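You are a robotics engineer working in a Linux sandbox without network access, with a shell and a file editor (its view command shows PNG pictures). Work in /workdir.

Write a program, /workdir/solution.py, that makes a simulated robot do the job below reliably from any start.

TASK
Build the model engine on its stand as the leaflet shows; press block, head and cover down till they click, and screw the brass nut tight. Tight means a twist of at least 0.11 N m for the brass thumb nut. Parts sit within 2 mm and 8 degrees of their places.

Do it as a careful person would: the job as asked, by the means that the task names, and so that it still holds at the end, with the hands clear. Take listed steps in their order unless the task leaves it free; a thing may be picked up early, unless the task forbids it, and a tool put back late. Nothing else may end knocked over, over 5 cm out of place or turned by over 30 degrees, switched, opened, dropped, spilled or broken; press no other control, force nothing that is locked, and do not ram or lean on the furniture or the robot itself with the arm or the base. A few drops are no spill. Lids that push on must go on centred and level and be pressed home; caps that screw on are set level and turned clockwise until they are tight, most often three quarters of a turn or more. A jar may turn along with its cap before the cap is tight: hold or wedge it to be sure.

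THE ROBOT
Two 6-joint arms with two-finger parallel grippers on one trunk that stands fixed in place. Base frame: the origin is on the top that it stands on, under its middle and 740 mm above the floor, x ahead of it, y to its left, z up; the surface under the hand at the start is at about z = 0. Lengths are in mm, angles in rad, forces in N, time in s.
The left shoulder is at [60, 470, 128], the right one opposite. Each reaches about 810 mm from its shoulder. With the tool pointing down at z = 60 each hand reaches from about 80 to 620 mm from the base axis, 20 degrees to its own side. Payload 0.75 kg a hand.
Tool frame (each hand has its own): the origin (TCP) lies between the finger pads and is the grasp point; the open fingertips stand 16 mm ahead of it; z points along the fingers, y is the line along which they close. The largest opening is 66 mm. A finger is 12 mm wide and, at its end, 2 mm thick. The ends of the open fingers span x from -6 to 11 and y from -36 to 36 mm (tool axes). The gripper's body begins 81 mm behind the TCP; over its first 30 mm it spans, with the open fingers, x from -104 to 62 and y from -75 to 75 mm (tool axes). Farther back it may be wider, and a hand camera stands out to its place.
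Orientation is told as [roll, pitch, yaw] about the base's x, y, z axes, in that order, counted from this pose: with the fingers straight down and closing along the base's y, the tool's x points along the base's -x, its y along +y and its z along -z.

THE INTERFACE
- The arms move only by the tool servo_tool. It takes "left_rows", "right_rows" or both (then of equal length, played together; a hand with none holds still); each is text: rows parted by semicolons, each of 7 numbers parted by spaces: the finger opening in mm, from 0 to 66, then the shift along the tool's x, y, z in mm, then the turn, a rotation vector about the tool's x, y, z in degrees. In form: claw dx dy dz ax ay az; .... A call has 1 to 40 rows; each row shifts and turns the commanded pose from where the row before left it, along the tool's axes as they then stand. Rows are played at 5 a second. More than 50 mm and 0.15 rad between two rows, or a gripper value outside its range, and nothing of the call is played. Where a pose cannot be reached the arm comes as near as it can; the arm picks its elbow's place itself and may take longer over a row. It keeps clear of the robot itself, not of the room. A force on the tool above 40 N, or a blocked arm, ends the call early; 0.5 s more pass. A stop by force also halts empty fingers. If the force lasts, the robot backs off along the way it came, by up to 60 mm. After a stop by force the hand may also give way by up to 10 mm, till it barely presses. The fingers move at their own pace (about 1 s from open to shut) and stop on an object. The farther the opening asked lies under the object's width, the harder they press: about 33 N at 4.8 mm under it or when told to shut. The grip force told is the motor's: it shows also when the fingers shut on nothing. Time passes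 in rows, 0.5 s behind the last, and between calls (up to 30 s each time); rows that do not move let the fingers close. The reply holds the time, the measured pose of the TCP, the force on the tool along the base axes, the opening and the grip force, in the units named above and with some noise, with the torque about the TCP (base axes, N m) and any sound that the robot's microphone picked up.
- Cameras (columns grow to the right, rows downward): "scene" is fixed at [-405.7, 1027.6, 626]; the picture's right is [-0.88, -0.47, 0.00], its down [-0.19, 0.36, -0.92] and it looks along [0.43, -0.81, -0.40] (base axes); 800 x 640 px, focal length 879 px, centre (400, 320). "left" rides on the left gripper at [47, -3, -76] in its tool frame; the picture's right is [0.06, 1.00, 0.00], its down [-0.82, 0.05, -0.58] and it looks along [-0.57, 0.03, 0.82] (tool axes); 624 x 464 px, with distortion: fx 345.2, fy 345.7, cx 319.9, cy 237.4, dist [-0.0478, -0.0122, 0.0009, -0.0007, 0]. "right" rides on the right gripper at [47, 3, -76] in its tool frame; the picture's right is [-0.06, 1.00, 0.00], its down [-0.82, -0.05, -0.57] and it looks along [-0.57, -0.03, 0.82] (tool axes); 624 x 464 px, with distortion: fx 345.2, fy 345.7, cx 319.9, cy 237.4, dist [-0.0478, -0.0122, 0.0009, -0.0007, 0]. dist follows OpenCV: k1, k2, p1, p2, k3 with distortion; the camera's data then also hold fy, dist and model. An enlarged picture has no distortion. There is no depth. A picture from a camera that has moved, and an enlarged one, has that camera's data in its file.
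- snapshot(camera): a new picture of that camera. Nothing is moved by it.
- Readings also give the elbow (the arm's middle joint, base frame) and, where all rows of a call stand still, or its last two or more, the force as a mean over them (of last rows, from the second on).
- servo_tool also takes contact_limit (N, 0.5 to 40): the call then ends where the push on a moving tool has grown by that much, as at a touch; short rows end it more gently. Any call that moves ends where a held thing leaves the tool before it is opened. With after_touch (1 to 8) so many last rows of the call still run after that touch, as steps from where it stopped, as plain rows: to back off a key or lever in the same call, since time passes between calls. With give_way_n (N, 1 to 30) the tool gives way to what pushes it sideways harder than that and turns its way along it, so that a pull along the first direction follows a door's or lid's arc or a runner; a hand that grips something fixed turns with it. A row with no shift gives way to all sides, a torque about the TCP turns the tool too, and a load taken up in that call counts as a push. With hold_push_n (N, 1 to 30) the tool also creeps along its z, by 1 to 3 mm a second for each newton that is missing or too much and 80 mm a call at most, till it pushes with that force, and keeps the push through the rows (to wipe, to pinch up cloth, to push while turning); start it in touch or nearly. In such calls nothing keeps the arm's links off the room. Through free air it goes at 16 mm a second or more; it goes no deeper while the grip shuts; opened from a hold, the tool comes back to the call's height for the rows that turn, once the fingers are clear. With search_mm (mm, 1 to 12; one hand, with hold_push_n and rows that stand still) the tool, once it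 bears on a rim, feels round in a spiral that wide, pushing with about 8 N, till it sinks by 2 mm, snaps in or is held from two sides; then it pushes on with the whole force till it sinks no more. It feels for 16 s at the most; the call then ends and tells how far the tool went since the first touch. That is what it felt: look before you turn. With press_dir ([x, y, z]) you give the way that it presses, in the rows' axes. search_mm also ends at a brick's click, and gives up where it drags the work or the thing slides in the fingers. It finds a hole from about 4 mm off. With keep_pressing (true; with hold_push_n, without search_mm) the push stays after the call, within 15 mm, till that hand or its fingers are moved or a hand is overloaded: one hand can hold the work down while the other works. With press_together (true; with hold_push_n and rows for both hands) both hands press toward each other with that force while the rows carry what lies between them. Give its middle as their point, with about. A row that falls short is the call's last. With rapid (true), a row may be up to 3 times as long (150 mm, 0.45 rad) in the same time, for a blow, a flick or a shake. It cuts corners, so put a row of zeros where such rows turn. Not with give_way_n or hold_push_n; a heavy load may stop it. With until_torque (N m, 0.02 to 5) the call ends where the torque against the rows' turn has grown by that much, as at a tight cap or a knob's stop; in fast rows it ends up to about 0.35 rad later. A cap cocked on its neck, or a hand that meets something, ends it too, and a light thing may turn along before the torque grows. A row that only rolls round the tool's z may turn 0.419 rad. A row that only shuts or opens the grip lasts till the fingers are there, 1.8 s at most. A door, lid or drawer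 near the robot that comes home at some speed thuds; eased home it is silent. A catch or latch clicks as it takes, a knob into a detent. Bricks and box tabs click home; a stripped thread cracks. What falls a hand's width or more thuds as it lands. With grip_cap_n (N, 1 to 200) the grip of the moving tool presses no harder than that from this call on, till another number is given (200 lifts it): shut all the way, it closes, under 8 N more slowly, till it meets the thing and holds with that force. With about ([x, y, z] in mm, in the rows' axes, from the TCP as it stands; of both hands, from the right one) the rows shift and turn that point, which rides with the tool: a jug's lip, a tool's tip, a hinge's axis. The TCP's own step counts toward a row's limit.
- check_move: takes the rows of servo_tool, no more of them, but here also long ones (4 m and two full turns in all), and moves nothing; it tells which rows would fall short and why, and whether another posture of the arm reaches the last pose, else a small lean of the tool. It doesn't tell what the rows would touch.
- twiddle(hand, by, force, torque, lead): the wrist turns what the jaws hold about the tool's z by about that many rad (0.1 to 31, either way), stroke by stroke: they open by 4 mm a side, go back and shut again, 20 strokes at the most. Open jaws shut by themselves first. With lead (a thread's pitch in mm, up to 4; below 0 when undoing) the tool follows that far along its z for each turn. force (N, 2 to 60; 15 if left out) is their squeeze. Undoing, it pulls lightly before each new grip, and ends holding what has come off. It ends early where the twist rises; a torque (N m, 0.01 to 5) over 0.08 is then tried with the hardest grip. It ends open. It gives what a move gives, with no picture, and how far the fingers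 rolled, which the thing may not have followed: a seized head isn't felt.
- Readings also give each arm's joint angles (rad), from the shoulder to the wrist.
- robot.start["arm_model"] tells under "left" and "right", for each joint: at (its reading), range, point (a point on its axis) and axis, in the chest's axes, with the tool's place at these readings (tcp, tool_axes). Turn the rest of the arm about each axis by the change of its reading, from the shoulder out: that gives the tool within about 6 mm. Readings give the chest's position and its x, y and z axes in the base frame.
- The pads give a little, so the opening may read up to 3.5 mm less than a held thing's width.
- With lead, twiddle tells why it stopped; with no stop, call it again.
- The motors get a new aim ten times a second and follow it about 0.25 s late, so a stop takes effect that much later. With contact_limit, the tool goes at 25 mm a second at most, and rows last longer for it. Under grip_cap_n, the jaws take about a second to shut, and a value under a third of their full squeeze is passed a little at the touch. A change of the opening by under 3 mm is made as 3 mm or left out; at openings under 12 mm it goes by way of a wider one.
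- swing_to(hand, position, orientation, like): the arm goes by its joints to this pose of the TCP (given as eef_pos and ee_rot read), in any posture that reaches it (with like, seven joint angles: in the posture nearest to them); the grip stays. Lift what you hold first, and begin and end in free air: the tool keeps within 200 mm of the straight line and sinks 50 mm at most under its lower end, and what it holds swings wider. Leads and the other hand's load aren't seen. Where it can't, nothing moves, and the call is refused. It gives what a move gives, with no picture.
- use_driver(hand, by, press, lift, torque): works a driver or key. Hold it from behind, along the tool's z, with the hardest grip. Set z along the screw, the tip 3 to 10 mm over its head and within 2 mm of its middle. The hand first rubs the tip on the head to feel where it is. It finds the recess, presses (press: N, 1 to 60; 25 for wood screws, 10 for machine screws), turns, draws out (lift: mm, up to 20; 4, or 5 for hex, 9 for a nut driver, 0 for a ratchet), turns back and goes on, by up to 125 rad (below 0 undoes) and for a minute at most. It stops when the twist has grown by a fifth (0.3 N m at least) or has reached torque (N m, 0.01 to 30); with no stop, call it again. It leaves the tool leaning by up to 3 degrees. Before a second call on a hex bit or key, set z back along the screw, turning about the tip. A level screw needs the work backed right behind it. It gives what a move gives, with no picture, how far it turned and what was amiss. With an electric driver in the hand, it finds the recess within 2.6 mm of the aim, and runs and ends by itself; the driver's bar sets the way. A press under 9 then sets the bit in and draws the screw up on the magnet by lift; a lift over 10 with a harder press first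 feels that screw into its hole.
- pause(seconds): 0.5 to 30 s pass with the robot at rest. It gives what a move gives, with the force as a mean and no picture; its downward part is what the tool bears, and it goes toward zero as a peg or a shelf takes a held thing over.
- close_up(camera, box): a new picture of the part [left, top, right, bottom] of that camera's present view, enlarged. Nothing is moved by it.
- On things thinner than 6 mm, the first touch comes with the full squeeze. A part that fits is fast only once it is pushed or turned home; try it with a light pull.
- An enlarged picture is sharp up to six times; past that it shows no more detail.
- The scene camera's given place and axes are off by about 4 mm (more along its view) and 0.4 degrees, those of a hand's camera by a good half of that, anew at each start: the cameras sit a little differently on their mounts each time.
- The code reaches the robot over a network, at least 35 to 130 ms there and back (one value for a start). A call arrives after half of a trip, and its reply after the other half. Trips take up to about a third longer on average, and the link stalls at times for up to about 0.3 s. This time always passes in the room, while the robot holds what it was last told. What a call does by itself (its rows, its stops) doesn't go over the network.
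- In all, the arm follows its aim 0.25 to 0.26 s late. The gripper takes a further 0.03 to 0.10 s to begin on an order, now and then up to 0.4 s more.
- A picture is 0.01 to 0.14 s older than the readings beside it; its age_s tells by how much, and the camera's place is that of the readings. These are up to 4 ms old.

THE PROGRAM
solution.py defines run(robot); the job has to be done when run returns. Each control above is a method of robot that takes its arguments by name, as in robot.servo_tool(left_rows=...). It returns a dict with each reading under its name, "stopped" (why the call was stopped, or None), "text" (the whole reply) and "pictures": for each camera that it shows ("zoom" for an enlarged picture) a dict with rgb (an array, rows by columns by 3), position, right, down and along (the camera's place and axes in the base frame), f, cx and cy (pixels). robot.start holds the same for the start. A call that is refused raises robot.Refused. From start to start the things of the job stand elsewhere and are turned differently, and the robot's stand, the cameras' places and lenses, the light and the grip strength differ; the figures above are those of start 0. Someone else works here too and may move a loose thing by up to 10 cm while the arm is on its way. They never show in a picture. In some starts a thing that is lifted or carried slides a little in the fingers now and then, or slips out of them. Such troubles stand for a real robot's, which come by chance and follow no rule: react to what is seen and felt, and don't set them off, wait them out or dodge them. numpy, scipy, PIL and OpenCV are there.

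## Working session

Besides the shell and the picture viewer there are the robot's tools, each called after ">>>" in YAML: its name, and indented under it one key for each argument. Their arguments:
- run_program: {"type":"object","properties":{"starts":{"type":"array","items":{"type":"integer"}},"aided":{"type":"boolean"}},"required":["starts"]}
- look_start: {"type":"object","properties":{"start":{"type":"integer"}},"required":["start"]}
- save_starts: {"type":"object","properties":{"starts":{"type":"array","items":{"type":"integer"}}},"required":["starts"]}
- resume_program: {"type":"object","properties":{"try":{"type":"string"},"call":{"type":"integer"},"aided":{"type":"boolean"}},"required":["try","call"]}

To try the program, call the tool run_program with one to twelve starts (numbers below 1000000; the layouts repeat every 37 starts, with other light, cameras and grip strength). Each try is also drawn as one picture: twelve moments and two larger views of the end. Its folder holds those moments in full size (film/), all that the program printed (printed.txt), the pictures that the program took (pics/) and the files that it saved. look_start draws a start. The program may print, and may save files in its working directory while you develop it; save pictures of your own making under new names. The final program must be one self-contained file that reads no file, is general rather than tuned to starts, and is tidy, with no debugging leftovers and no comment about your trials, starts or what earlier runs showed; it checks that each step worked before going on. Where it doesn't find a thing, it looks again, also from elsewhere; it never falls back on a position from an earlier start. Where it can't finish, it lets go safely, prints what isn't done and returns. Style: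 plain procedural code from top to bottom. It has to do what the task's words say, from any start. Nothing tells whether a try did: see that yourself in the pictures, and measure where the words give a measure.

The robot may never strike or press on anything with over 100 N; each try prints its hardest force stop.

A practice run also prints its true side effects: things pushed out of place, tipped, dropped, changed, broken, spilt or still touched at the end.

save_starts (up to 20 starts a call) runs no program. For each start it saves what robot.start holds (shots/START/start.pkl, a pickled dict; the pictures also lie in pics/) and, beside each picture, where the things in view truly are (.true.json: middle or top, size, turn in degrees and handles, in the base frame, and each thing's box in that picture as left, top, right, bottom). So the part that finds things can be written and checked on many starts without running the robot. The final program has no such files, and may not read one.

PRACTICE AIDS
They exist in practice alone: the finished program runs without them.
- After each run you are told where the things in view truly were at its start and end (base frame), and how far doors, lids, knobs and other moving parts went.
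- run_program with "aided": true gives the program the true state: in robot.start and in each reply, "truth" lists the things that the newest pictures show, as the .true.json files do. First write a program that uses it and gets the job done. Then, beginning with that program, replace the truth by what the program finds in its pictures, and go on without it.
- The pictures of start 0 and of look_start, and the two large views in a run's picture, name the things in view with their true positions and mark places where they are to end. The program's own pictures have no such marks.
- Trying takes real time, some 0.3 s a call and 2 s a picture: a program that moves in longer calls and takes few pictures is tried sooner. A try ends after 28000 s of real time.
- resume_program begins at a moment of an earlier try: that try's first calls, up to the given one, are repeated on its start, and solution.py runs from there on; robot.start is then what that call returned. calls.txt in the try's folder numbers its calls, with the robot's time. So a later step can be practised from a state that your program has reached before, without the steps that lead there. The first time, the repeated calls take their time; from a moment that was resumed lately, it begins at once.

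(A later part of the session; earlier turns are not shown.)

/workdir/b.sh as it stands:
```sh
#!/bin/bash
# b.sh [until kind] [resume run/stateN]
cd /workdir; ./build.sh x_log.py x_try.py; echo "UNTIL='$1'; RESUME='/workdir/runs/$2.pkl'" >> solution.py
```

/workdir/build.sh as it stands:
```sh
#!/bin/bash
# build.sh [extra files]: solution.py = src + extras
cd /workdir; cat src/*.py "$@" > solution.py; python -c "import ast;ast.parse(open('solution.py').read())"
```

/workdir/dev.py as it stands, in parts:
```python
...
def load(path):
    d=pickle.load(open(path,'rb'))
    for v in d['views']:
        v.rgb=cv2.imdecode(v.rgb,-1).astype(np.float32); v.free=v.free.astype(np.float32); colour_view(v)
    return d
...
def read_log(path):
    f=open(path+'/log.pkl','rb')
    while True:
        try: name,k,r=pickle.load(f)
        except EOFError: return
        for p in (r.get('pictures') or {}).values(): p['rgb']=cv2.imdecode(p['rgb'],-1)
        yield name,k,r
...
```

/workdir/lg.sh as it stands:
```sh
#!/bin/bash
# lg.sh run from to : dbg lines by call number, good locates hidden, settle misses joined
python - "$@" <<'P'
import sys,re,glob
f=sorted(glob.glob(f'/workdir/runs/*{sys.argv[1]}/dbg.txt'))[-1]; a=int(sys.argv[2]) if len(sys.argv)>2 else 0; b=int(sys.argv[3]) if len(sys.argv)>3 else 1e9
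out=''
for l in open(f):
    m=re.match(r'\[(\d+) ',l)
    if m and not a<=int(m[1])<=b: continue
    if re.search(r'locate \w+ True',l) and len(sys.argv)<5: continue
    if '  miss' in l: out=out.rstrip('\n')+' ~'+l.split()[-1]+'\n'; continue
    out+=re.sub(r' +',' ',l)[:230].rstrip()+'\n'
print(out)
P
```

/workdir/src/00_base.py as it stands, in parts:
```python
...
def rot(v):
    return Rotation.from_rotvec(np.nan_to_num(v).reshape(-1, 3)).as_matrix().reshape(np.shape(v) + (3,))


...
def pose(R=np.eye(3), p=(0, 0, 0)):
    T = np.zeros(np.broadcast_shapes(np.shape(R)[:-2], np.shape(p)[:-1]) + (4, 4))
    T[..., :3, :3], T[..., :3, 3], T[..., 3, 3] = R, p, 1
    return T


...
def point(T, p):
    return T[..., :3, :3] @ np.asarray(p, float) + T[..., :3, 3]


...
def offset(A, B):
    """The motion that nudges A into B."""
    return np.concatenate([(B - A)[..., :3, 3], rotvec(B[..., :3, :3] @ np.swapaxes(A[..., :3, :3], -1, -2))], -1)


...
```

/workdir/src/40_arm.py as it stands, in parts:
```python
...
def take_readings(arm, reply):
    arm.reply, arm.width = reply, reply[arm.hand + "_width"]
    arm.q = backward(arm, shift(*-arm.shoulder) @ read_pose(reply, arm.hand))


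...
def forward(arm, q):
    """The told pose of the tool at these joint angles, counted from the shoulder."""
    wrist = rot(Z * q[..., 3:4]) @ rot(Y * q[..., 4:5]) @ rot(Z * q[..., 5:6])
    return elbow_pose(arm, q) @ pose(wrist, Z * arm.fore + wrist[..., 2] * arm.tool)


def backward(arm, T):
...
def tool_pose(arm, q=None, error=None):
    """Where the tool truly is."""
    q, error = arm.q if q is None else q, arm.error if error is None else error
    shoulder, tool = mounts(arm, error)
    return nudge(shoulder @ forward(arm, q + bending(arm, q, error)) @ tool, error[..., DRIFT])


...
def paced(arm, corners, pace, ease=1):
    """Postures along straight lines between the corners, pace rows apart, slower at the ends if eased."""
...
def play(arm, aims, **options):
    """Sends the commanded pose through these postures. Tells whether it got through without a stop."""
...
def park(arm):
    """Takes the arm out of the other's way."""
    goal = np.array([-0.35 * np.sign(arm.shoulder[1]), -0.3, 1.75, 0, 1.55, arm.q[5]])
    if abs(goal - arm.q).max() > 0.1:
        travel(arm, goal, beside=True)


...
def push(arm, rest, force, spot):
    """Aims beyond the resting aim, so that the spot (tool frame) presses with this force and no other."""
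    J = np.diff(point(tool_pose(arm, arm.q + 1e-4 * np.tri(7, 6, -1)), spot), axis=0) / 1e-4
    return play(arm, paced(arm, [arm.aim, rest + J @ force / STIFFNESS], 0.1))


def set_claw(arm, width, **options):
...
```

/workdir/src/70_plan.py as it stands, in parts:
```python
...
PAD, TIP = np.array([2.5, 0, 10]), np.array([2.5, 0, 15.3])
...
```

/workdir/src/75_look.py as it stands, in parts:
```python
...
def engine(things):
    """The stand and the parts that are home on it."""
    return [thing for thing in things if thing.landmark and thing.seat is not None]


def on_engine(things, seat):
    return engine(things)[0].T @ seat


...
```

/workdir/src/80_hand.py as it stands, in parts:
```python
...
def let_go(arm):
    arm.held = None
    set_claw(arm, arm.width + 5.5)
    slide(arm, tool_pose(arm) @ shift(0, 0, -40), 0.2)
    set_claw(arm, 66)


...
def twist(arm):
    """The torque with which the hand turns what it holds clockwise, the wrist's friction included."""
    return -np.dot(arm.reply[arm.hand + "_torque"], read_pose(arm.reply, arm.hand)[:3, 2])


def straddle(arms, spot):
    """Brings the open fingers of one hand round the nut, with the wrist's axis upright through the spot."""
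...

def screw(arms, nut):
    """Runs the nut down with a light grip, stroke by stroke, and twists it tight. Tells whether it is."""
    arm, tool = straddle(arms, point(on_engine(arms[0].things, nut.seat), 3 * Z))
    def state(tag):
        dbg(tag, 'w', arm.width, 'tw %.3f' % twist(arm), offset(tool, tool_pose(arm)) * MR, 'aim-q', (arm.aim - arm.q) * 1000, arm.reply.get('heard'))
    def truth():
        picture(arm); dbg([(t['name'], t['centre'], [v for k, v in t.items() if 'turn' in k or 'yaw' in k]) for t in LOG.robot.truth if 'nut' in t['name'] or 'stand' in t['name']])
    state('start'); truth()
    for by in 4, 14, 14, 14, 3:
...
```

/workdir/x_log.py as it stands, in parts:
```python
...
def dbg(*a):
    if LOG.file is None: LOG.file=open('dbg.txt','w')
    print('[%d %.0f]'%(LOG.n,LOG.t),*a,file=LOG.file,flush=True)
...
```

```bash
cd /workdir
python - <<'P'
s=open('src/80_hand.py').read()
i=s.index('def screw(')
s=s[:i]+'''def roll(arm, to, pace, **options):
    """Turns the wrist's last joint alone."""
    return play(arm, paced(arm, [arm.aim, np.r_[arm.aim[:5], to]], pace), **options)


def screw(arms, nut):
    """Runs the nut down with a light grip, stroke by stroke, and twists it tight. Tells whether it is."""
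    arm, tool = straddle(arms, point(on_engine(arms[0].things, nut.seat), 3 * Z))
    def state(tag):
        dbg(tag, 'w', arm.width, 'tw %.3f' % twist(arm), offset(tool, tool_pose(arm))[:3], 'q %.3f lag %.3f' % (arm.q[5], arm.aim[5] - arm.q[5]), arm.reply.get('heard') or '', (arm.reply['stopped'] or '')[:80], [(*map(int, t['centre']), int(t['yaw'])) for t in LOG.robot.truth if 'nut' in t['name'] or 'stand' in t['name']])
    for _ in range(20):
        set_claw(arm, 36)
        roll(arm, -2, 3)
        set_claw(arm, 0, grip_cap_n=6)
        through = roll(arm, 1, 1, until_torque=0.05)
        state('stroke')
        if not through:
            break
    set_claw(arm, 0, grip_cap_n=200)
    state('shut')
    for _ in range(40):
        roll(arm, arm.aim[5] + 0.015, 1)
        state('tighten')
        if arm.aim[5] - arm.q[5] > 0.07: break
    push(arm, arm.aim, -12 * Z, PAD); state('pushed')
    for _ in range(14):
        roll(arm, arm.aim[5] + 0.015, 1)
        state('tighten')
        if arm.aim[5] - arm.q[5] > 0.1: break
    roll(arm, arm.q[5], 1)
    let_go(arm); state('off')
    park(arm); state('parked')
    return True


'''
open('src/80_hand.py','w').write(s)
P
./b.sh '' 020_start10/state927
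```

```text
(no output)
```

>>> resume_program:
  try: "020_start10"
  call: 927
  aided: true

```text
start 10: the program ran to its end; ended at 1466 s after 129 calls; force stops 0; side effects: none; picture: runs/024_start10/film.png
truly, at the start (base frame, mm): crankshaft middle [285.0, 223.0, 34.0], turned -90.0 degrees; piston middle [212.0, 327.0, 23.0], turned -114.0 degrees; piston middle [212.0, 242.0, 36.0], turned -90.0 degrees; piston middle [162.0, 119.0, 23.0], turned -4.0 degrees; piston middle [455.0, 246.0, 22.0], turned -141.0 degrees; camshaft middle [258.0, -208.0, 25.0], turned -90.0 degrees; camshaft middle [308.0, -208.0, 25.0], turned -90.0 degrees; spark plug boot middle [353.0, -188.0, 23.0], turned -142.0 degrees; spark plug boot middle [474.0, -298.0, 13.0], turned 30.0 degrees; spark plug boot middle [225.0, -202.0, 23.0], turned -122.0 degrees; spark plug boot middle [212.0, -312.0, 23.0], turned 96.0 degrees; air cleaner middle [382.0, -275.0, 17.0], turned 169.0 degrees; cylinder block middle [390.0, 223.0, 48.0], turned -90.0 degrees; cylinder head middle [411.0, 45.0, 39.0], turned -90.0 degrees; cam cover middle [420.0, -135.0, 24.0], turned -90.0 degrees; brass thumb nut middle [355.0, -68.0, 17.0], turned 9.0 degrees
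truly, at the end (base frame, mm): crankshaft middle [249.0, 6.0, 68.0], turned -90.0 degrees; camshaft middle [234.0, -2.0, 167.0], turned -90.0 degrees; spark plug boot middle [249.0, 48.0, 189.0], turned 169.0 degrees; spark plug boot middle [249.0, -36.0, 189.0], turned 87.0 degrees; spark plug boot middle [248.0, -8.0, 189.0], turned -169.0 degrees; spark plug boot middle [249.0, 20.0, 189.0], turned -25.0 degrees; air cleaner middle [306.0, 5.0, 171.0], turned -89.0 degrees; cylinder block middle [248.0, 6.0, 106.0], turned -90.0 degrees; cylinder head middle [271.0, 6.0, 163.0], turned -90.0 degrees; cam cover middle [248.0, 6.0, 172.0], turned -90.0 degrees; brass thumb nut middle [306.0, 6.0, 189.0], turned 34.0 degrees; engine project board middle [320.0, 5.0, 20.0], turned -90.0 degrees
```

```bash
cd /workdir && ./lg.sh 024_start10 955 | cut -c1-190
```

```text
[959 1352] refit nut 2 0.52 51 [ 0.05 0.04 0.16 2.69 -1. 0.03] ~1.90 ~0.95 ~1.01 ~0.49
[963 1357] down 6.0 [-0.34 0.09 5.69 -2.99 -6.3 3.44] 6.5
[964 1359] down -2.0 [ 0.17 0.24 -0.22 -1.67 -5.16 -2.46] -2.0
[974 1374] engine 0.67 727 [-0.68 0.18 -3.26]
[974 1374] refit nut 2 0.60 76 [ -0.17 -0.15 0.04 3.4 13.43 -955.71]
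[974 1374] inspect [0.01 0.04 4.8 ] tilt 0.009
[974 1374] SCREW left -1.104184424609395 [ 0. 0. -1.] [-1.1 0.65 0.69 -0.02 1.75 -0.01] ~1.61 ~1.70 ~0.36 ~1.99 ~0.71 ~0.40
[989 1400] stroke w 25.0 tw 0.017 [-0.38 0.06 6.81] q 0.989 lag 0.011 [(306, 5, 189, 110), (263, 5, 76, -90)]
[994 1412] stroke w 0.0 tw 0.008 [-2.41 -0.23 16.87] q -0.744 lag 0.000 stopped in row 11 (left hand): the held thing left the tool; the commanded pose [(306, 6, 189, 49), (263, 6, 76, -90)]
[995 1413] shut w 0.0 tw -0.010 [-2.41 -0.23 17.07] q -0.744 lag 0.000 [(306, 6, 189, 49), (263, 6, 76, -90)]
[996 1413] tighten w 0.0 tw -0.002 [-1.08 0.35 13.48] q -0.738 lag 0.009 [(306, 6, 189, 49), (263, 6, 76, -90)]
[997 1414] tighten w 0.0 tw 0.030 [-0.99 0.34 12.5 ] q -0.719 lag 0.005 [(306, 6, 189, 49), (263, 6, 76, -90)]
[998 1415] tighten w 0.0 tw 0.023 [-0.99 0.25 12.49] q -0.705 lag 0.006 [(306, 6, 189, 49), (263, 6, 76, -90)]
[999 1416] tighten w 0.0 tw 0.002 [-1. 0.25 12.39] q -0.689 lag 0.005 [(306, 6, 189, 49), (263, 6, 76, -90)]
[1000 1416] tighten w 0.0 tw 0.040 [-1.1 0.25 12.21] q -0.676 lag 0.007 [(306, 6, 189, 49), (263, 6, 76, -90)]
[1001 1417] tighten w 0.0 tw 0.000 [-1.22 0.17 14.47] q -0.662 lag 0.008 [(306, 6, 189, 49), (263, 6, 76, -90)]
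[1002 1418] tighten w 0.0 tw 0.053 [-0.72 0.37 14.44] q -0.644 lag 0.005 [(306, 6, 189, 49), (263, 6, 76, -90)]
[1003 1419] tighten w 0.0 tw 0.025 [-0.82 0.27 13.26] q -0.625 lag 0.001 [(306, 6, 189, 49), (263, 6, 76, -90)]
[1004 1420] tighten w 0.0 tw 0.025 [-1.74 -0.63 13.4 ] q -0.616 lag 0.007 [(306, 6, 189, 49), (263, 6, 76, -90)]
[1005 1420] tighten w 0.0 tw 0.028 [-2.14 0.79 13.41] q -0.598 lag 0.004 [(306, 6, 189, 49), (263, 6, 76, -90)]
[1006 1421] tighten w 0.0 tw 0.012 [-2.05 0.88 13.51] q -0.584 lag 0.005 [(306, 6, 189, 49), (263, 6, 76, -90)]
[1007 1422] tighten w 0.0 tw 0.030 [-2.05 0.89 13.5 ] q -0.570 lag 0.005 [(306, 6, 189, 49), (263, 6, 76, -90)]
[1008 1422] tighten w 0.0 tw 0.030 [-2.06 0.89 13.51] q -0.554 lag 0.005 [(306, 6, 189, 49), (263, 6, 76, -90)]
[1009 1423] tighten w 0.0 tw 0.006 [-1.85 0.88 12.2 ] q -0.542 lag 0.007 [(306, 6, 189, 49), (263, 6, 76, -90)]
[1010 1424] tighten w 0.0 tw 0.022 [-1.86 0.9 12.21] q -0.521 lag 0.002 [(306, 6, 189, 49), (263, 6, 76, -90)]
[1011 1425] tighten w 0.0 tw -0.031 [-1.97 0.9 12.22] q -0.508 lag 0.004 [(306, 6, 189, 49), (263, 6, 76, -90)]
[1012 1426] tighten w 0.0 tw 0.003 [-1.97 0.9 12.2 ] q -0.495 lag 0.005 [(306, 6, 189, 49), (263, 6, 76, -90)]
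[1013 1426] tighten w 0.0 tw 0.002 [-2.08 0.8 12.32] q -0.480 lag 0.006 [(306, 6, 189, 49), (263, 6, 76, -90)]
[1014 1427] tighten w 0.0 tw 0.014 [-2.7 0.33 14.41] q -0.463 lag 0.004 [(306, 6, 189, 49), (263, 6, 76, -90)]
[1015 1428] tighten w 0.0 tw 0.014 [-2.3 0.54 14.49] q -0.451 lag 0.007 [(306, 6, 189, 49), (263, 6, 76, -90)]
[1016 1429] tighten w 0.0 tw 0.053 [-1.6 0.65 14.58] q -0.436 lag 0.006 [(306, 6, 189, 49), (263, 6, 76, -90)]
[1017 1429] tighten w 0.0 tw 0.015 [-1.7 0.45 14.58] q -0.420 lag 0.005 [(306, 6, 189, 49), (263, 6, 76, -90)]
[1018 1430] tighten w 0.0 tw 0.005 [-2.42 -0.15 14.5 ] q -0.403 lag 0.004 [(306, 6, 189, 49), (263, 6, 76, -90)]
[1019 1431] tighten w 0.0 tw 0.047 [-1. 0.44 12.98] q -0.389 lag 0.005 [(306, 6, 189, 49), (263, 6, 76, -90)]
[1020 1432] tighten w 0.0 tw 0.063 [-1.11 0.36 12.99] q -0.375 lag 0.006 [(306, 6, 189, 49), (263, 6, 76, -90)]
[1021 1432] tighten w 0.0 tw 0.039 [-1.11 0.36 12.98] q -0.361 lag 0.007 [(306, 6, 189, 49), (263, 6, 76, -90)]
[1022 1433] tighten w 0.0 tw 0.005 [-1.42 0.26 13.18] q -0.347 lag 0.008 [(306, 6, 189, 49), (263, 6, 76, -90)]
[1023 1434] tighten w 0.0 tw 0.021 [-1.32 0.37 13.29] q -0.333 lag 0.009 [(306, 6, 189, 49), (263, 6, 76, -90)]
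[1024 1435] tighten w 0.0 tw 0.022 [-1.32 0.46 12.29] q -0.316 lag 0.006 [(306, 6, 189, 49), (263, 6, 76, -90)]
[1025 1436] tighten w 0.0 tw 0.003 [-1.63 0.38 12.5 ] q -0.300 lag 0.006 [(306, 6, 189, 49), (263, 6, 76, -90)]
[1026 1436] tighten w 0.0 tw 0.041 [-1.73 0.29 12.6 ] q -0.284 lag 0.005 [(306, 6, 189, 49), (263, 6, 76, -90)]
[1027 1437] tighten w 0.0 tw 0.031 [-1.74 0.28 12.8 ] q -0.271 lag 0.007 [(306, 6, 189, 49), (263, 6, 76, -90)]
[1028 1438] tighten w 0.0 tw 0.011 [-1.94 0.1 12.79] q -0.257 lag 0.008 [(306, 6, 189, 49), (263, 6, 76, -90)]
[1029 1438] tighten w 0.0 tw 0.023 [-1.95 0.01 13. ] q -0.241 lag 0.007 [(306, 6, 189, 49), (263, 6, 76, -90)]
[1030 1439] tighten w 0.0 tw 0.011 [-1.95 0.11 13.1 ] q -0.223 lag 0.004 [(306, 6, 189, 49), (263, 6, 76, -90)]
[1031 1440] tighten w 0.0 tw 0.021 [-1.96 0.12 13.09] q -0.209 lag 0.005 [(306, 6, 189, 49), (263, 6, 76, -90)]
[1032 1441] tighten w 0.0 tw 0.040 [-1.86 0.12 13.09] q -0.195 lag 0.006 [(306, 6, 189, 49), (263, 6, 76, -90)]
[1033 1442] tighten w 0.0 tw 0.032 [-1.86 0.13 13.21] q -0.181 lag 0.006 [(306, 6, 189, 49), (263, 6, 76, -90)]
[1034 1442] tighten w 0.0 tw 0.012 [-1.86 0.13 13.19] q -0.165 lag 0.006 [(306, 6, 189, 49), (263, 6, 76, -90)]
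[1035 1443] tighten w 0.0 tw 0.002 [-1.87 0.14 13.3 ] q -0.148 lag 0.004 [(306, 6, 189, 49), (263, 6, 76, -90)]
[1036 1445] pushed w 0.0 tw 0.013 [-2.26 0.7 10.83] q -0.147 lag 0.003 [(307, 6, 189, 49), (263, 6, 76, -90)]
[1037 1445] tighten w 0.0 tw 0.010 [-2.37 0.7 10.82] q -0.138 lag 0.009 [(306, 6, 189, 49), (263, 6, 76, -90)]
[1038 1446] tighten w 0.0 tw 0.039 [-2.17 0.8 10.89] q -0.124 lag 0.009 [(307, 6, 189, 48), (263, 6, 76, -90)]
[1039 1447] tighten w 0.0 tw 0.051 [-2.37 0.71 10.79] q -0.106 lag 0.007 [(306, 6, 189, 47), (263, 6, 76, -90)]
[1040 1448] tighten w 0.0 tw 0.060 [-2.17 0.82 10.88] q -0.094 lag 0.009 [(307, 6, 189, 46), (263, 6, 76, -90)]
[1041 1448] tighten w 0.0 tw 0.058 [-2.37 0.74 10.83] q -0.077 lag 0.008 [(307, 6, 189, 45), (263, 6, 76, -90)]
[1042 1449] tighten w 0.0 tw 0.051 [-2.47 0.73 10.84] q -0.062 lag 0.008 [(306, 6, 189, 45), (263, 6, 76, -90)]
[1043 1450] tighten w 0.0 tw 0.041 [-2.18 0.84 10.8 ] q -0.049 lag 0.009 [(307, 6, 189, 44), (263, 6, 76, -90)]
[1044 1451] tighten w 0.0 tw 0.038 [-2.18 0.93 10.89] q -0.032 lag 0.008 [(307, 6, 189, 43), (263, 6, 76, -90)]
[1045 1452] tighten w 0.0 tw 0.059 [-2.18 0.95 10.86] q -0.018 lag 0.009 [(307, 6, 189, 42), (263, 6, 76, -90)]
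[1046 1453] tighten w 0.0 tw 0.059 [-2.18 0.94 10.88] q -0.002 lag 0.008 [(307, 6, 189, 42), (263, 6, 76, -90)]
[1047 1454] tighten w 0.0 tw 0.038 [-2.18 1.04 10.88] q 0.012 lag 0.009 [(307, 6, 189, 41), (263, 6, 76, -90)]
[1048 1454] tighten w 0.0 tw 0.050 [-2.18 1.05 10.87] q 0.027 lag 0.009 [(307, 6, 189, 40), (263, 6, 76, -90)]
[1049 1455] tighten w 0.0 tw 0.042 [-2.39 0.96 10.77] q 0.045 lag 0.006 [(306, 6, 189, 39), (263, 6, 76, -90)]
[1050 1456] tighten w 0.0 tw 0.057 [-2.19 1.08 10.87] q 0.061 lag 0.005 [(307, 6, 189, 38), (263, 6, 76, -90)]
[1055 1462] off w 66.0 tw 0.010 [-1.88 0.29 34.13] q 0.061 lag 0.004 [(306, 6, 189, 34), (263, 6, 76, -90)]
[1056 1466] parked w 66.0 tw -0.010 [-371.34 30.24 69.89] q 0.077 lag -0.019 [(306, 6, 189, 34)]
[1056 1466] END cpu 8
```

```bash
cd /workdir && cat > t3.py <<'P'
exec(open('dev.py').read())
A,_=pickle.load(open('runs/024_start10/state927.pkl','rb')); a=A[0]; C=forward(a,a.aim)
for i,(n,k,r) in enumerate(read_log('runs/024_start10')):
    if 'left_rows' not in k: continue
    take_readings(a,r)
    for row in k['left_rows'].split(';'):
        x=np.array(row.split(),float); C=C@pose(rot(np.radians(x[4:])),x[1:4])
    if 975<=927+i<=1002: print(927+i,r['t'],k['left_rows'].count(';')+1,r['left_eef_pos'],(C[:3,3]+a.shoulder).round(1),r['left_width'],r['left_ft_force'],((backward(a,C)-a.q)*1000).round())
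    if r['stopped']: C=forward(a,a.q)
P
python t3.py
```

```text
976 1380.1 12 [286.9, 13.3, 241.4] [286.   13.8 241. ] 66.0 [-8.2, 16.4, -9.0] [ 1. -2.  5. -6.  0. -8.]
978 1381.7 2 [286.8, 13.1, 241.6] [286.   13.8 241. ] 36.0 [-6.7, 13.2, -6.9] [ 2. -5. 11. -6. -3. -0.]
979 1383.6 7 [298.4, -5.2, 215.9] [299.1  -5.3 213.7] 36.0 [-3.4, 4.7, -1.2] [ 4. -1.  9. -8. -7. -1.]
980 1384.6 2 [298.5, -5.4, 216.4] [299.4  -4.  215.5] 36.0 [-10.5, 18.6, -8.2] [  7.  -6.  15. -12.  -6.  -1.]
981 1385.5 2 [299.4, -4.0, 216.0] [299.7  -2.7 215.4] 36.0 [1.0, -3.0, 2.9] [  6.  -8.  18. -11.  -8.  -3.]
982 1387.3 6 [300.1, -4.9, 193.1] [299.3  -1.8 204.9] 36.0 [11.7, -22.5, 6.3] [  5. -35.  23. -10. -12.  -0.]
983 1388.3 2 [299.2, -3.7, 197.4] [298.9  -1.1 212.4] 36.0 [0.1, -0.6, -5.5] [  6. -32.   6. -10.  -4.   6.]
984 1389.2 2 [299.5, -3.9, 198.9] [299.4  -1.9 211.9] 36.0 [-1.0, -0.1, -5.5] [  5. -31.  11. -10. -10.   0.]
985 1390.2 2 [299.5, -3.9, 199.3] [299.4  -1.9 211.9] 36.0 [0.3, -1.5, -4.1] [  5. -29.   9. -11.  -7.   0.]
986 1392.0 6 [300.0, -4.7, 202.5] [299.4  -1.9 211.9] 36.0 [11.4, -20.5, 8.0] [  4. -29.  21.  -6. -10.  -6.]
987 1393.8 2 [299.2, -4.3, 202.8] [299.4  -1.9 211.9] 25.2 [9.7, -19.5, 7.4] [  5. -27.  18.  -6. -11.   2.]
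988 1394.7 2 [299.1, -4.3, 202.8] [299.4  -1.9 211.9] 25.2 [9.0, -18.1, 7.2] [  5. -27.  17.  -6. -11.   2.]
989 1400.5 24 [299.3, -3.5, 205.1] [299.4  -1.9 211.9] 25.0 [-3.1, 4.4, -6.5] [  3. -18.  10.  -4.  -6.  11.]
990 1401.7 2 [299.7, -3.3, 205.3] [299.4  -1.9 211.9] 36.0 [4.6, -8.1, 2.0] [  3. -18.  10.  -6.  -6.   3.]
991 1403.8 8 [299.7, -4.0, 205.2] [299.4  -1.9 211.9] 36.0 [9.0, -17.9, 7.0] [  3. -18.   9.  -4.  -3.  -1.]
992 1405.6 2 [299.4, -3.0, 206.5] [299.4  -1.9 211.9] 25.2 [-8.4, 15.1, -5.9] [  2. -17.  13.  -4. -10.  -1.]
993 1406.5 2 [299.5, -3.0, 206.6] [299.4  -1.9 211.9] 25.2 [-7.7, 15.2, -5.2] [  2. -18.  14.  -4. -11.  -1.]
994 1411.7 24 [299.6, -1.4, 215.3] [299.4  -1.9 211.9] 0.0 [-9.7, 17.4, -8.7] [   1.   -9.   27.   -3.  -21. 1744.]
995 1412.6 2 [299.6, -1.4, 215.5] [299.6  -1.4 215.3] 0.0 [-8.8, 16.3, -7.9] [ 0. -0.  1.  0. -1.  0.]
996 1413.4 1 [300.2, -2.7, 211.9] [299.6  -1.4 215.3] 0.0 [6.8, -13.4, 5.6] [ 1. -2. -9. -1. 12.  9.]
997 1414.1 1 [300.2, -2.8, 210.9] [299.6  -1.4 215.3] 0.0 [3.6, -7.1, 2.1] [  1.  -3. -10.  -1.  12.   5.]
998 1414.9 1 [300.1, -2.8, 210.9] [299.6  -1.4 215.3] 0.0 [5.1, -8.5, 3.5] [  1.  -1. -14.  -2.  15.   6.]
999 1415.7 1 [300.1, -2.8, 210.8] [299.6  -1.4 215.3] 0.0 [6.6, -14.4, 6.9] [  0.  -2. -11.  -0.  13.   5.]
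1000 1416.4 1 [300.1, -2.7, 210.6] [299.6  -1.4 215.3] 0.0 [3.7, -8.1, 3.2] [  1.  -4. -10.  -1.  11.   7.]
1001 1417.2 1 [300.0, -2.6, 212.9] [299.6  -1.4 215.3] 0.0 [-1.0, 1.6, -0.8] [ 1. -1. -6. -1.  9.  8.]
1002 1417.9 1 [300.2, -3.1, 212.9] [299.6  -1.4 215.3] 0.0 [1.0, -1.9, 0.5] [ 0. -2. -5.  1. 11.  5.]
```

```bash
cd /workdir && ls && wc -l src/* && cat b.sh
```

```text
an1.py
an2.py
an3.py
an4.py
an5.py
an6.py
b.sh
build.sh
cache
dev.py
dims.py
ev.py
ev.sh
exp1.py
exp2.py
exp3.py
exp4.py
fingers.py
lg.sh
loc007.pkl
mk.sh
mkcache.py
mkthings.py
mock.py
models.tpl
mont.py
old
orth.py
pics
plot.py
rp.py
runs
shots
solution.py
src
start0
sub.py
survey.py
survey2.py
sv.py
t1.py
t2.py
t3.py
tri.py
v
views009.pkl
x_exp.py
x_log.py
x_probe.py
x_survey.py
x_try.py
   97 src/00_base.py
  131 src/10_shape.py
  143 src/20_parts.py
  138 src/30_vision.py
  298 src/40_arm.py
  194 src/50_see.py
  187 src/60_find.py
  120 src/70_plan.py
  188 src/75_look.py
  255 src/80_hand.py
  103 src/90_job.py
 1854 total
#!/bin/bash
# b.sh [until kind] [resume run/stateN]
cd /workdir; ./build.sh x_log.py x_try.py; echo "UNTIL='$1'; RESUME='/workdir/runs/$2.pkl'" >> solution.py
```

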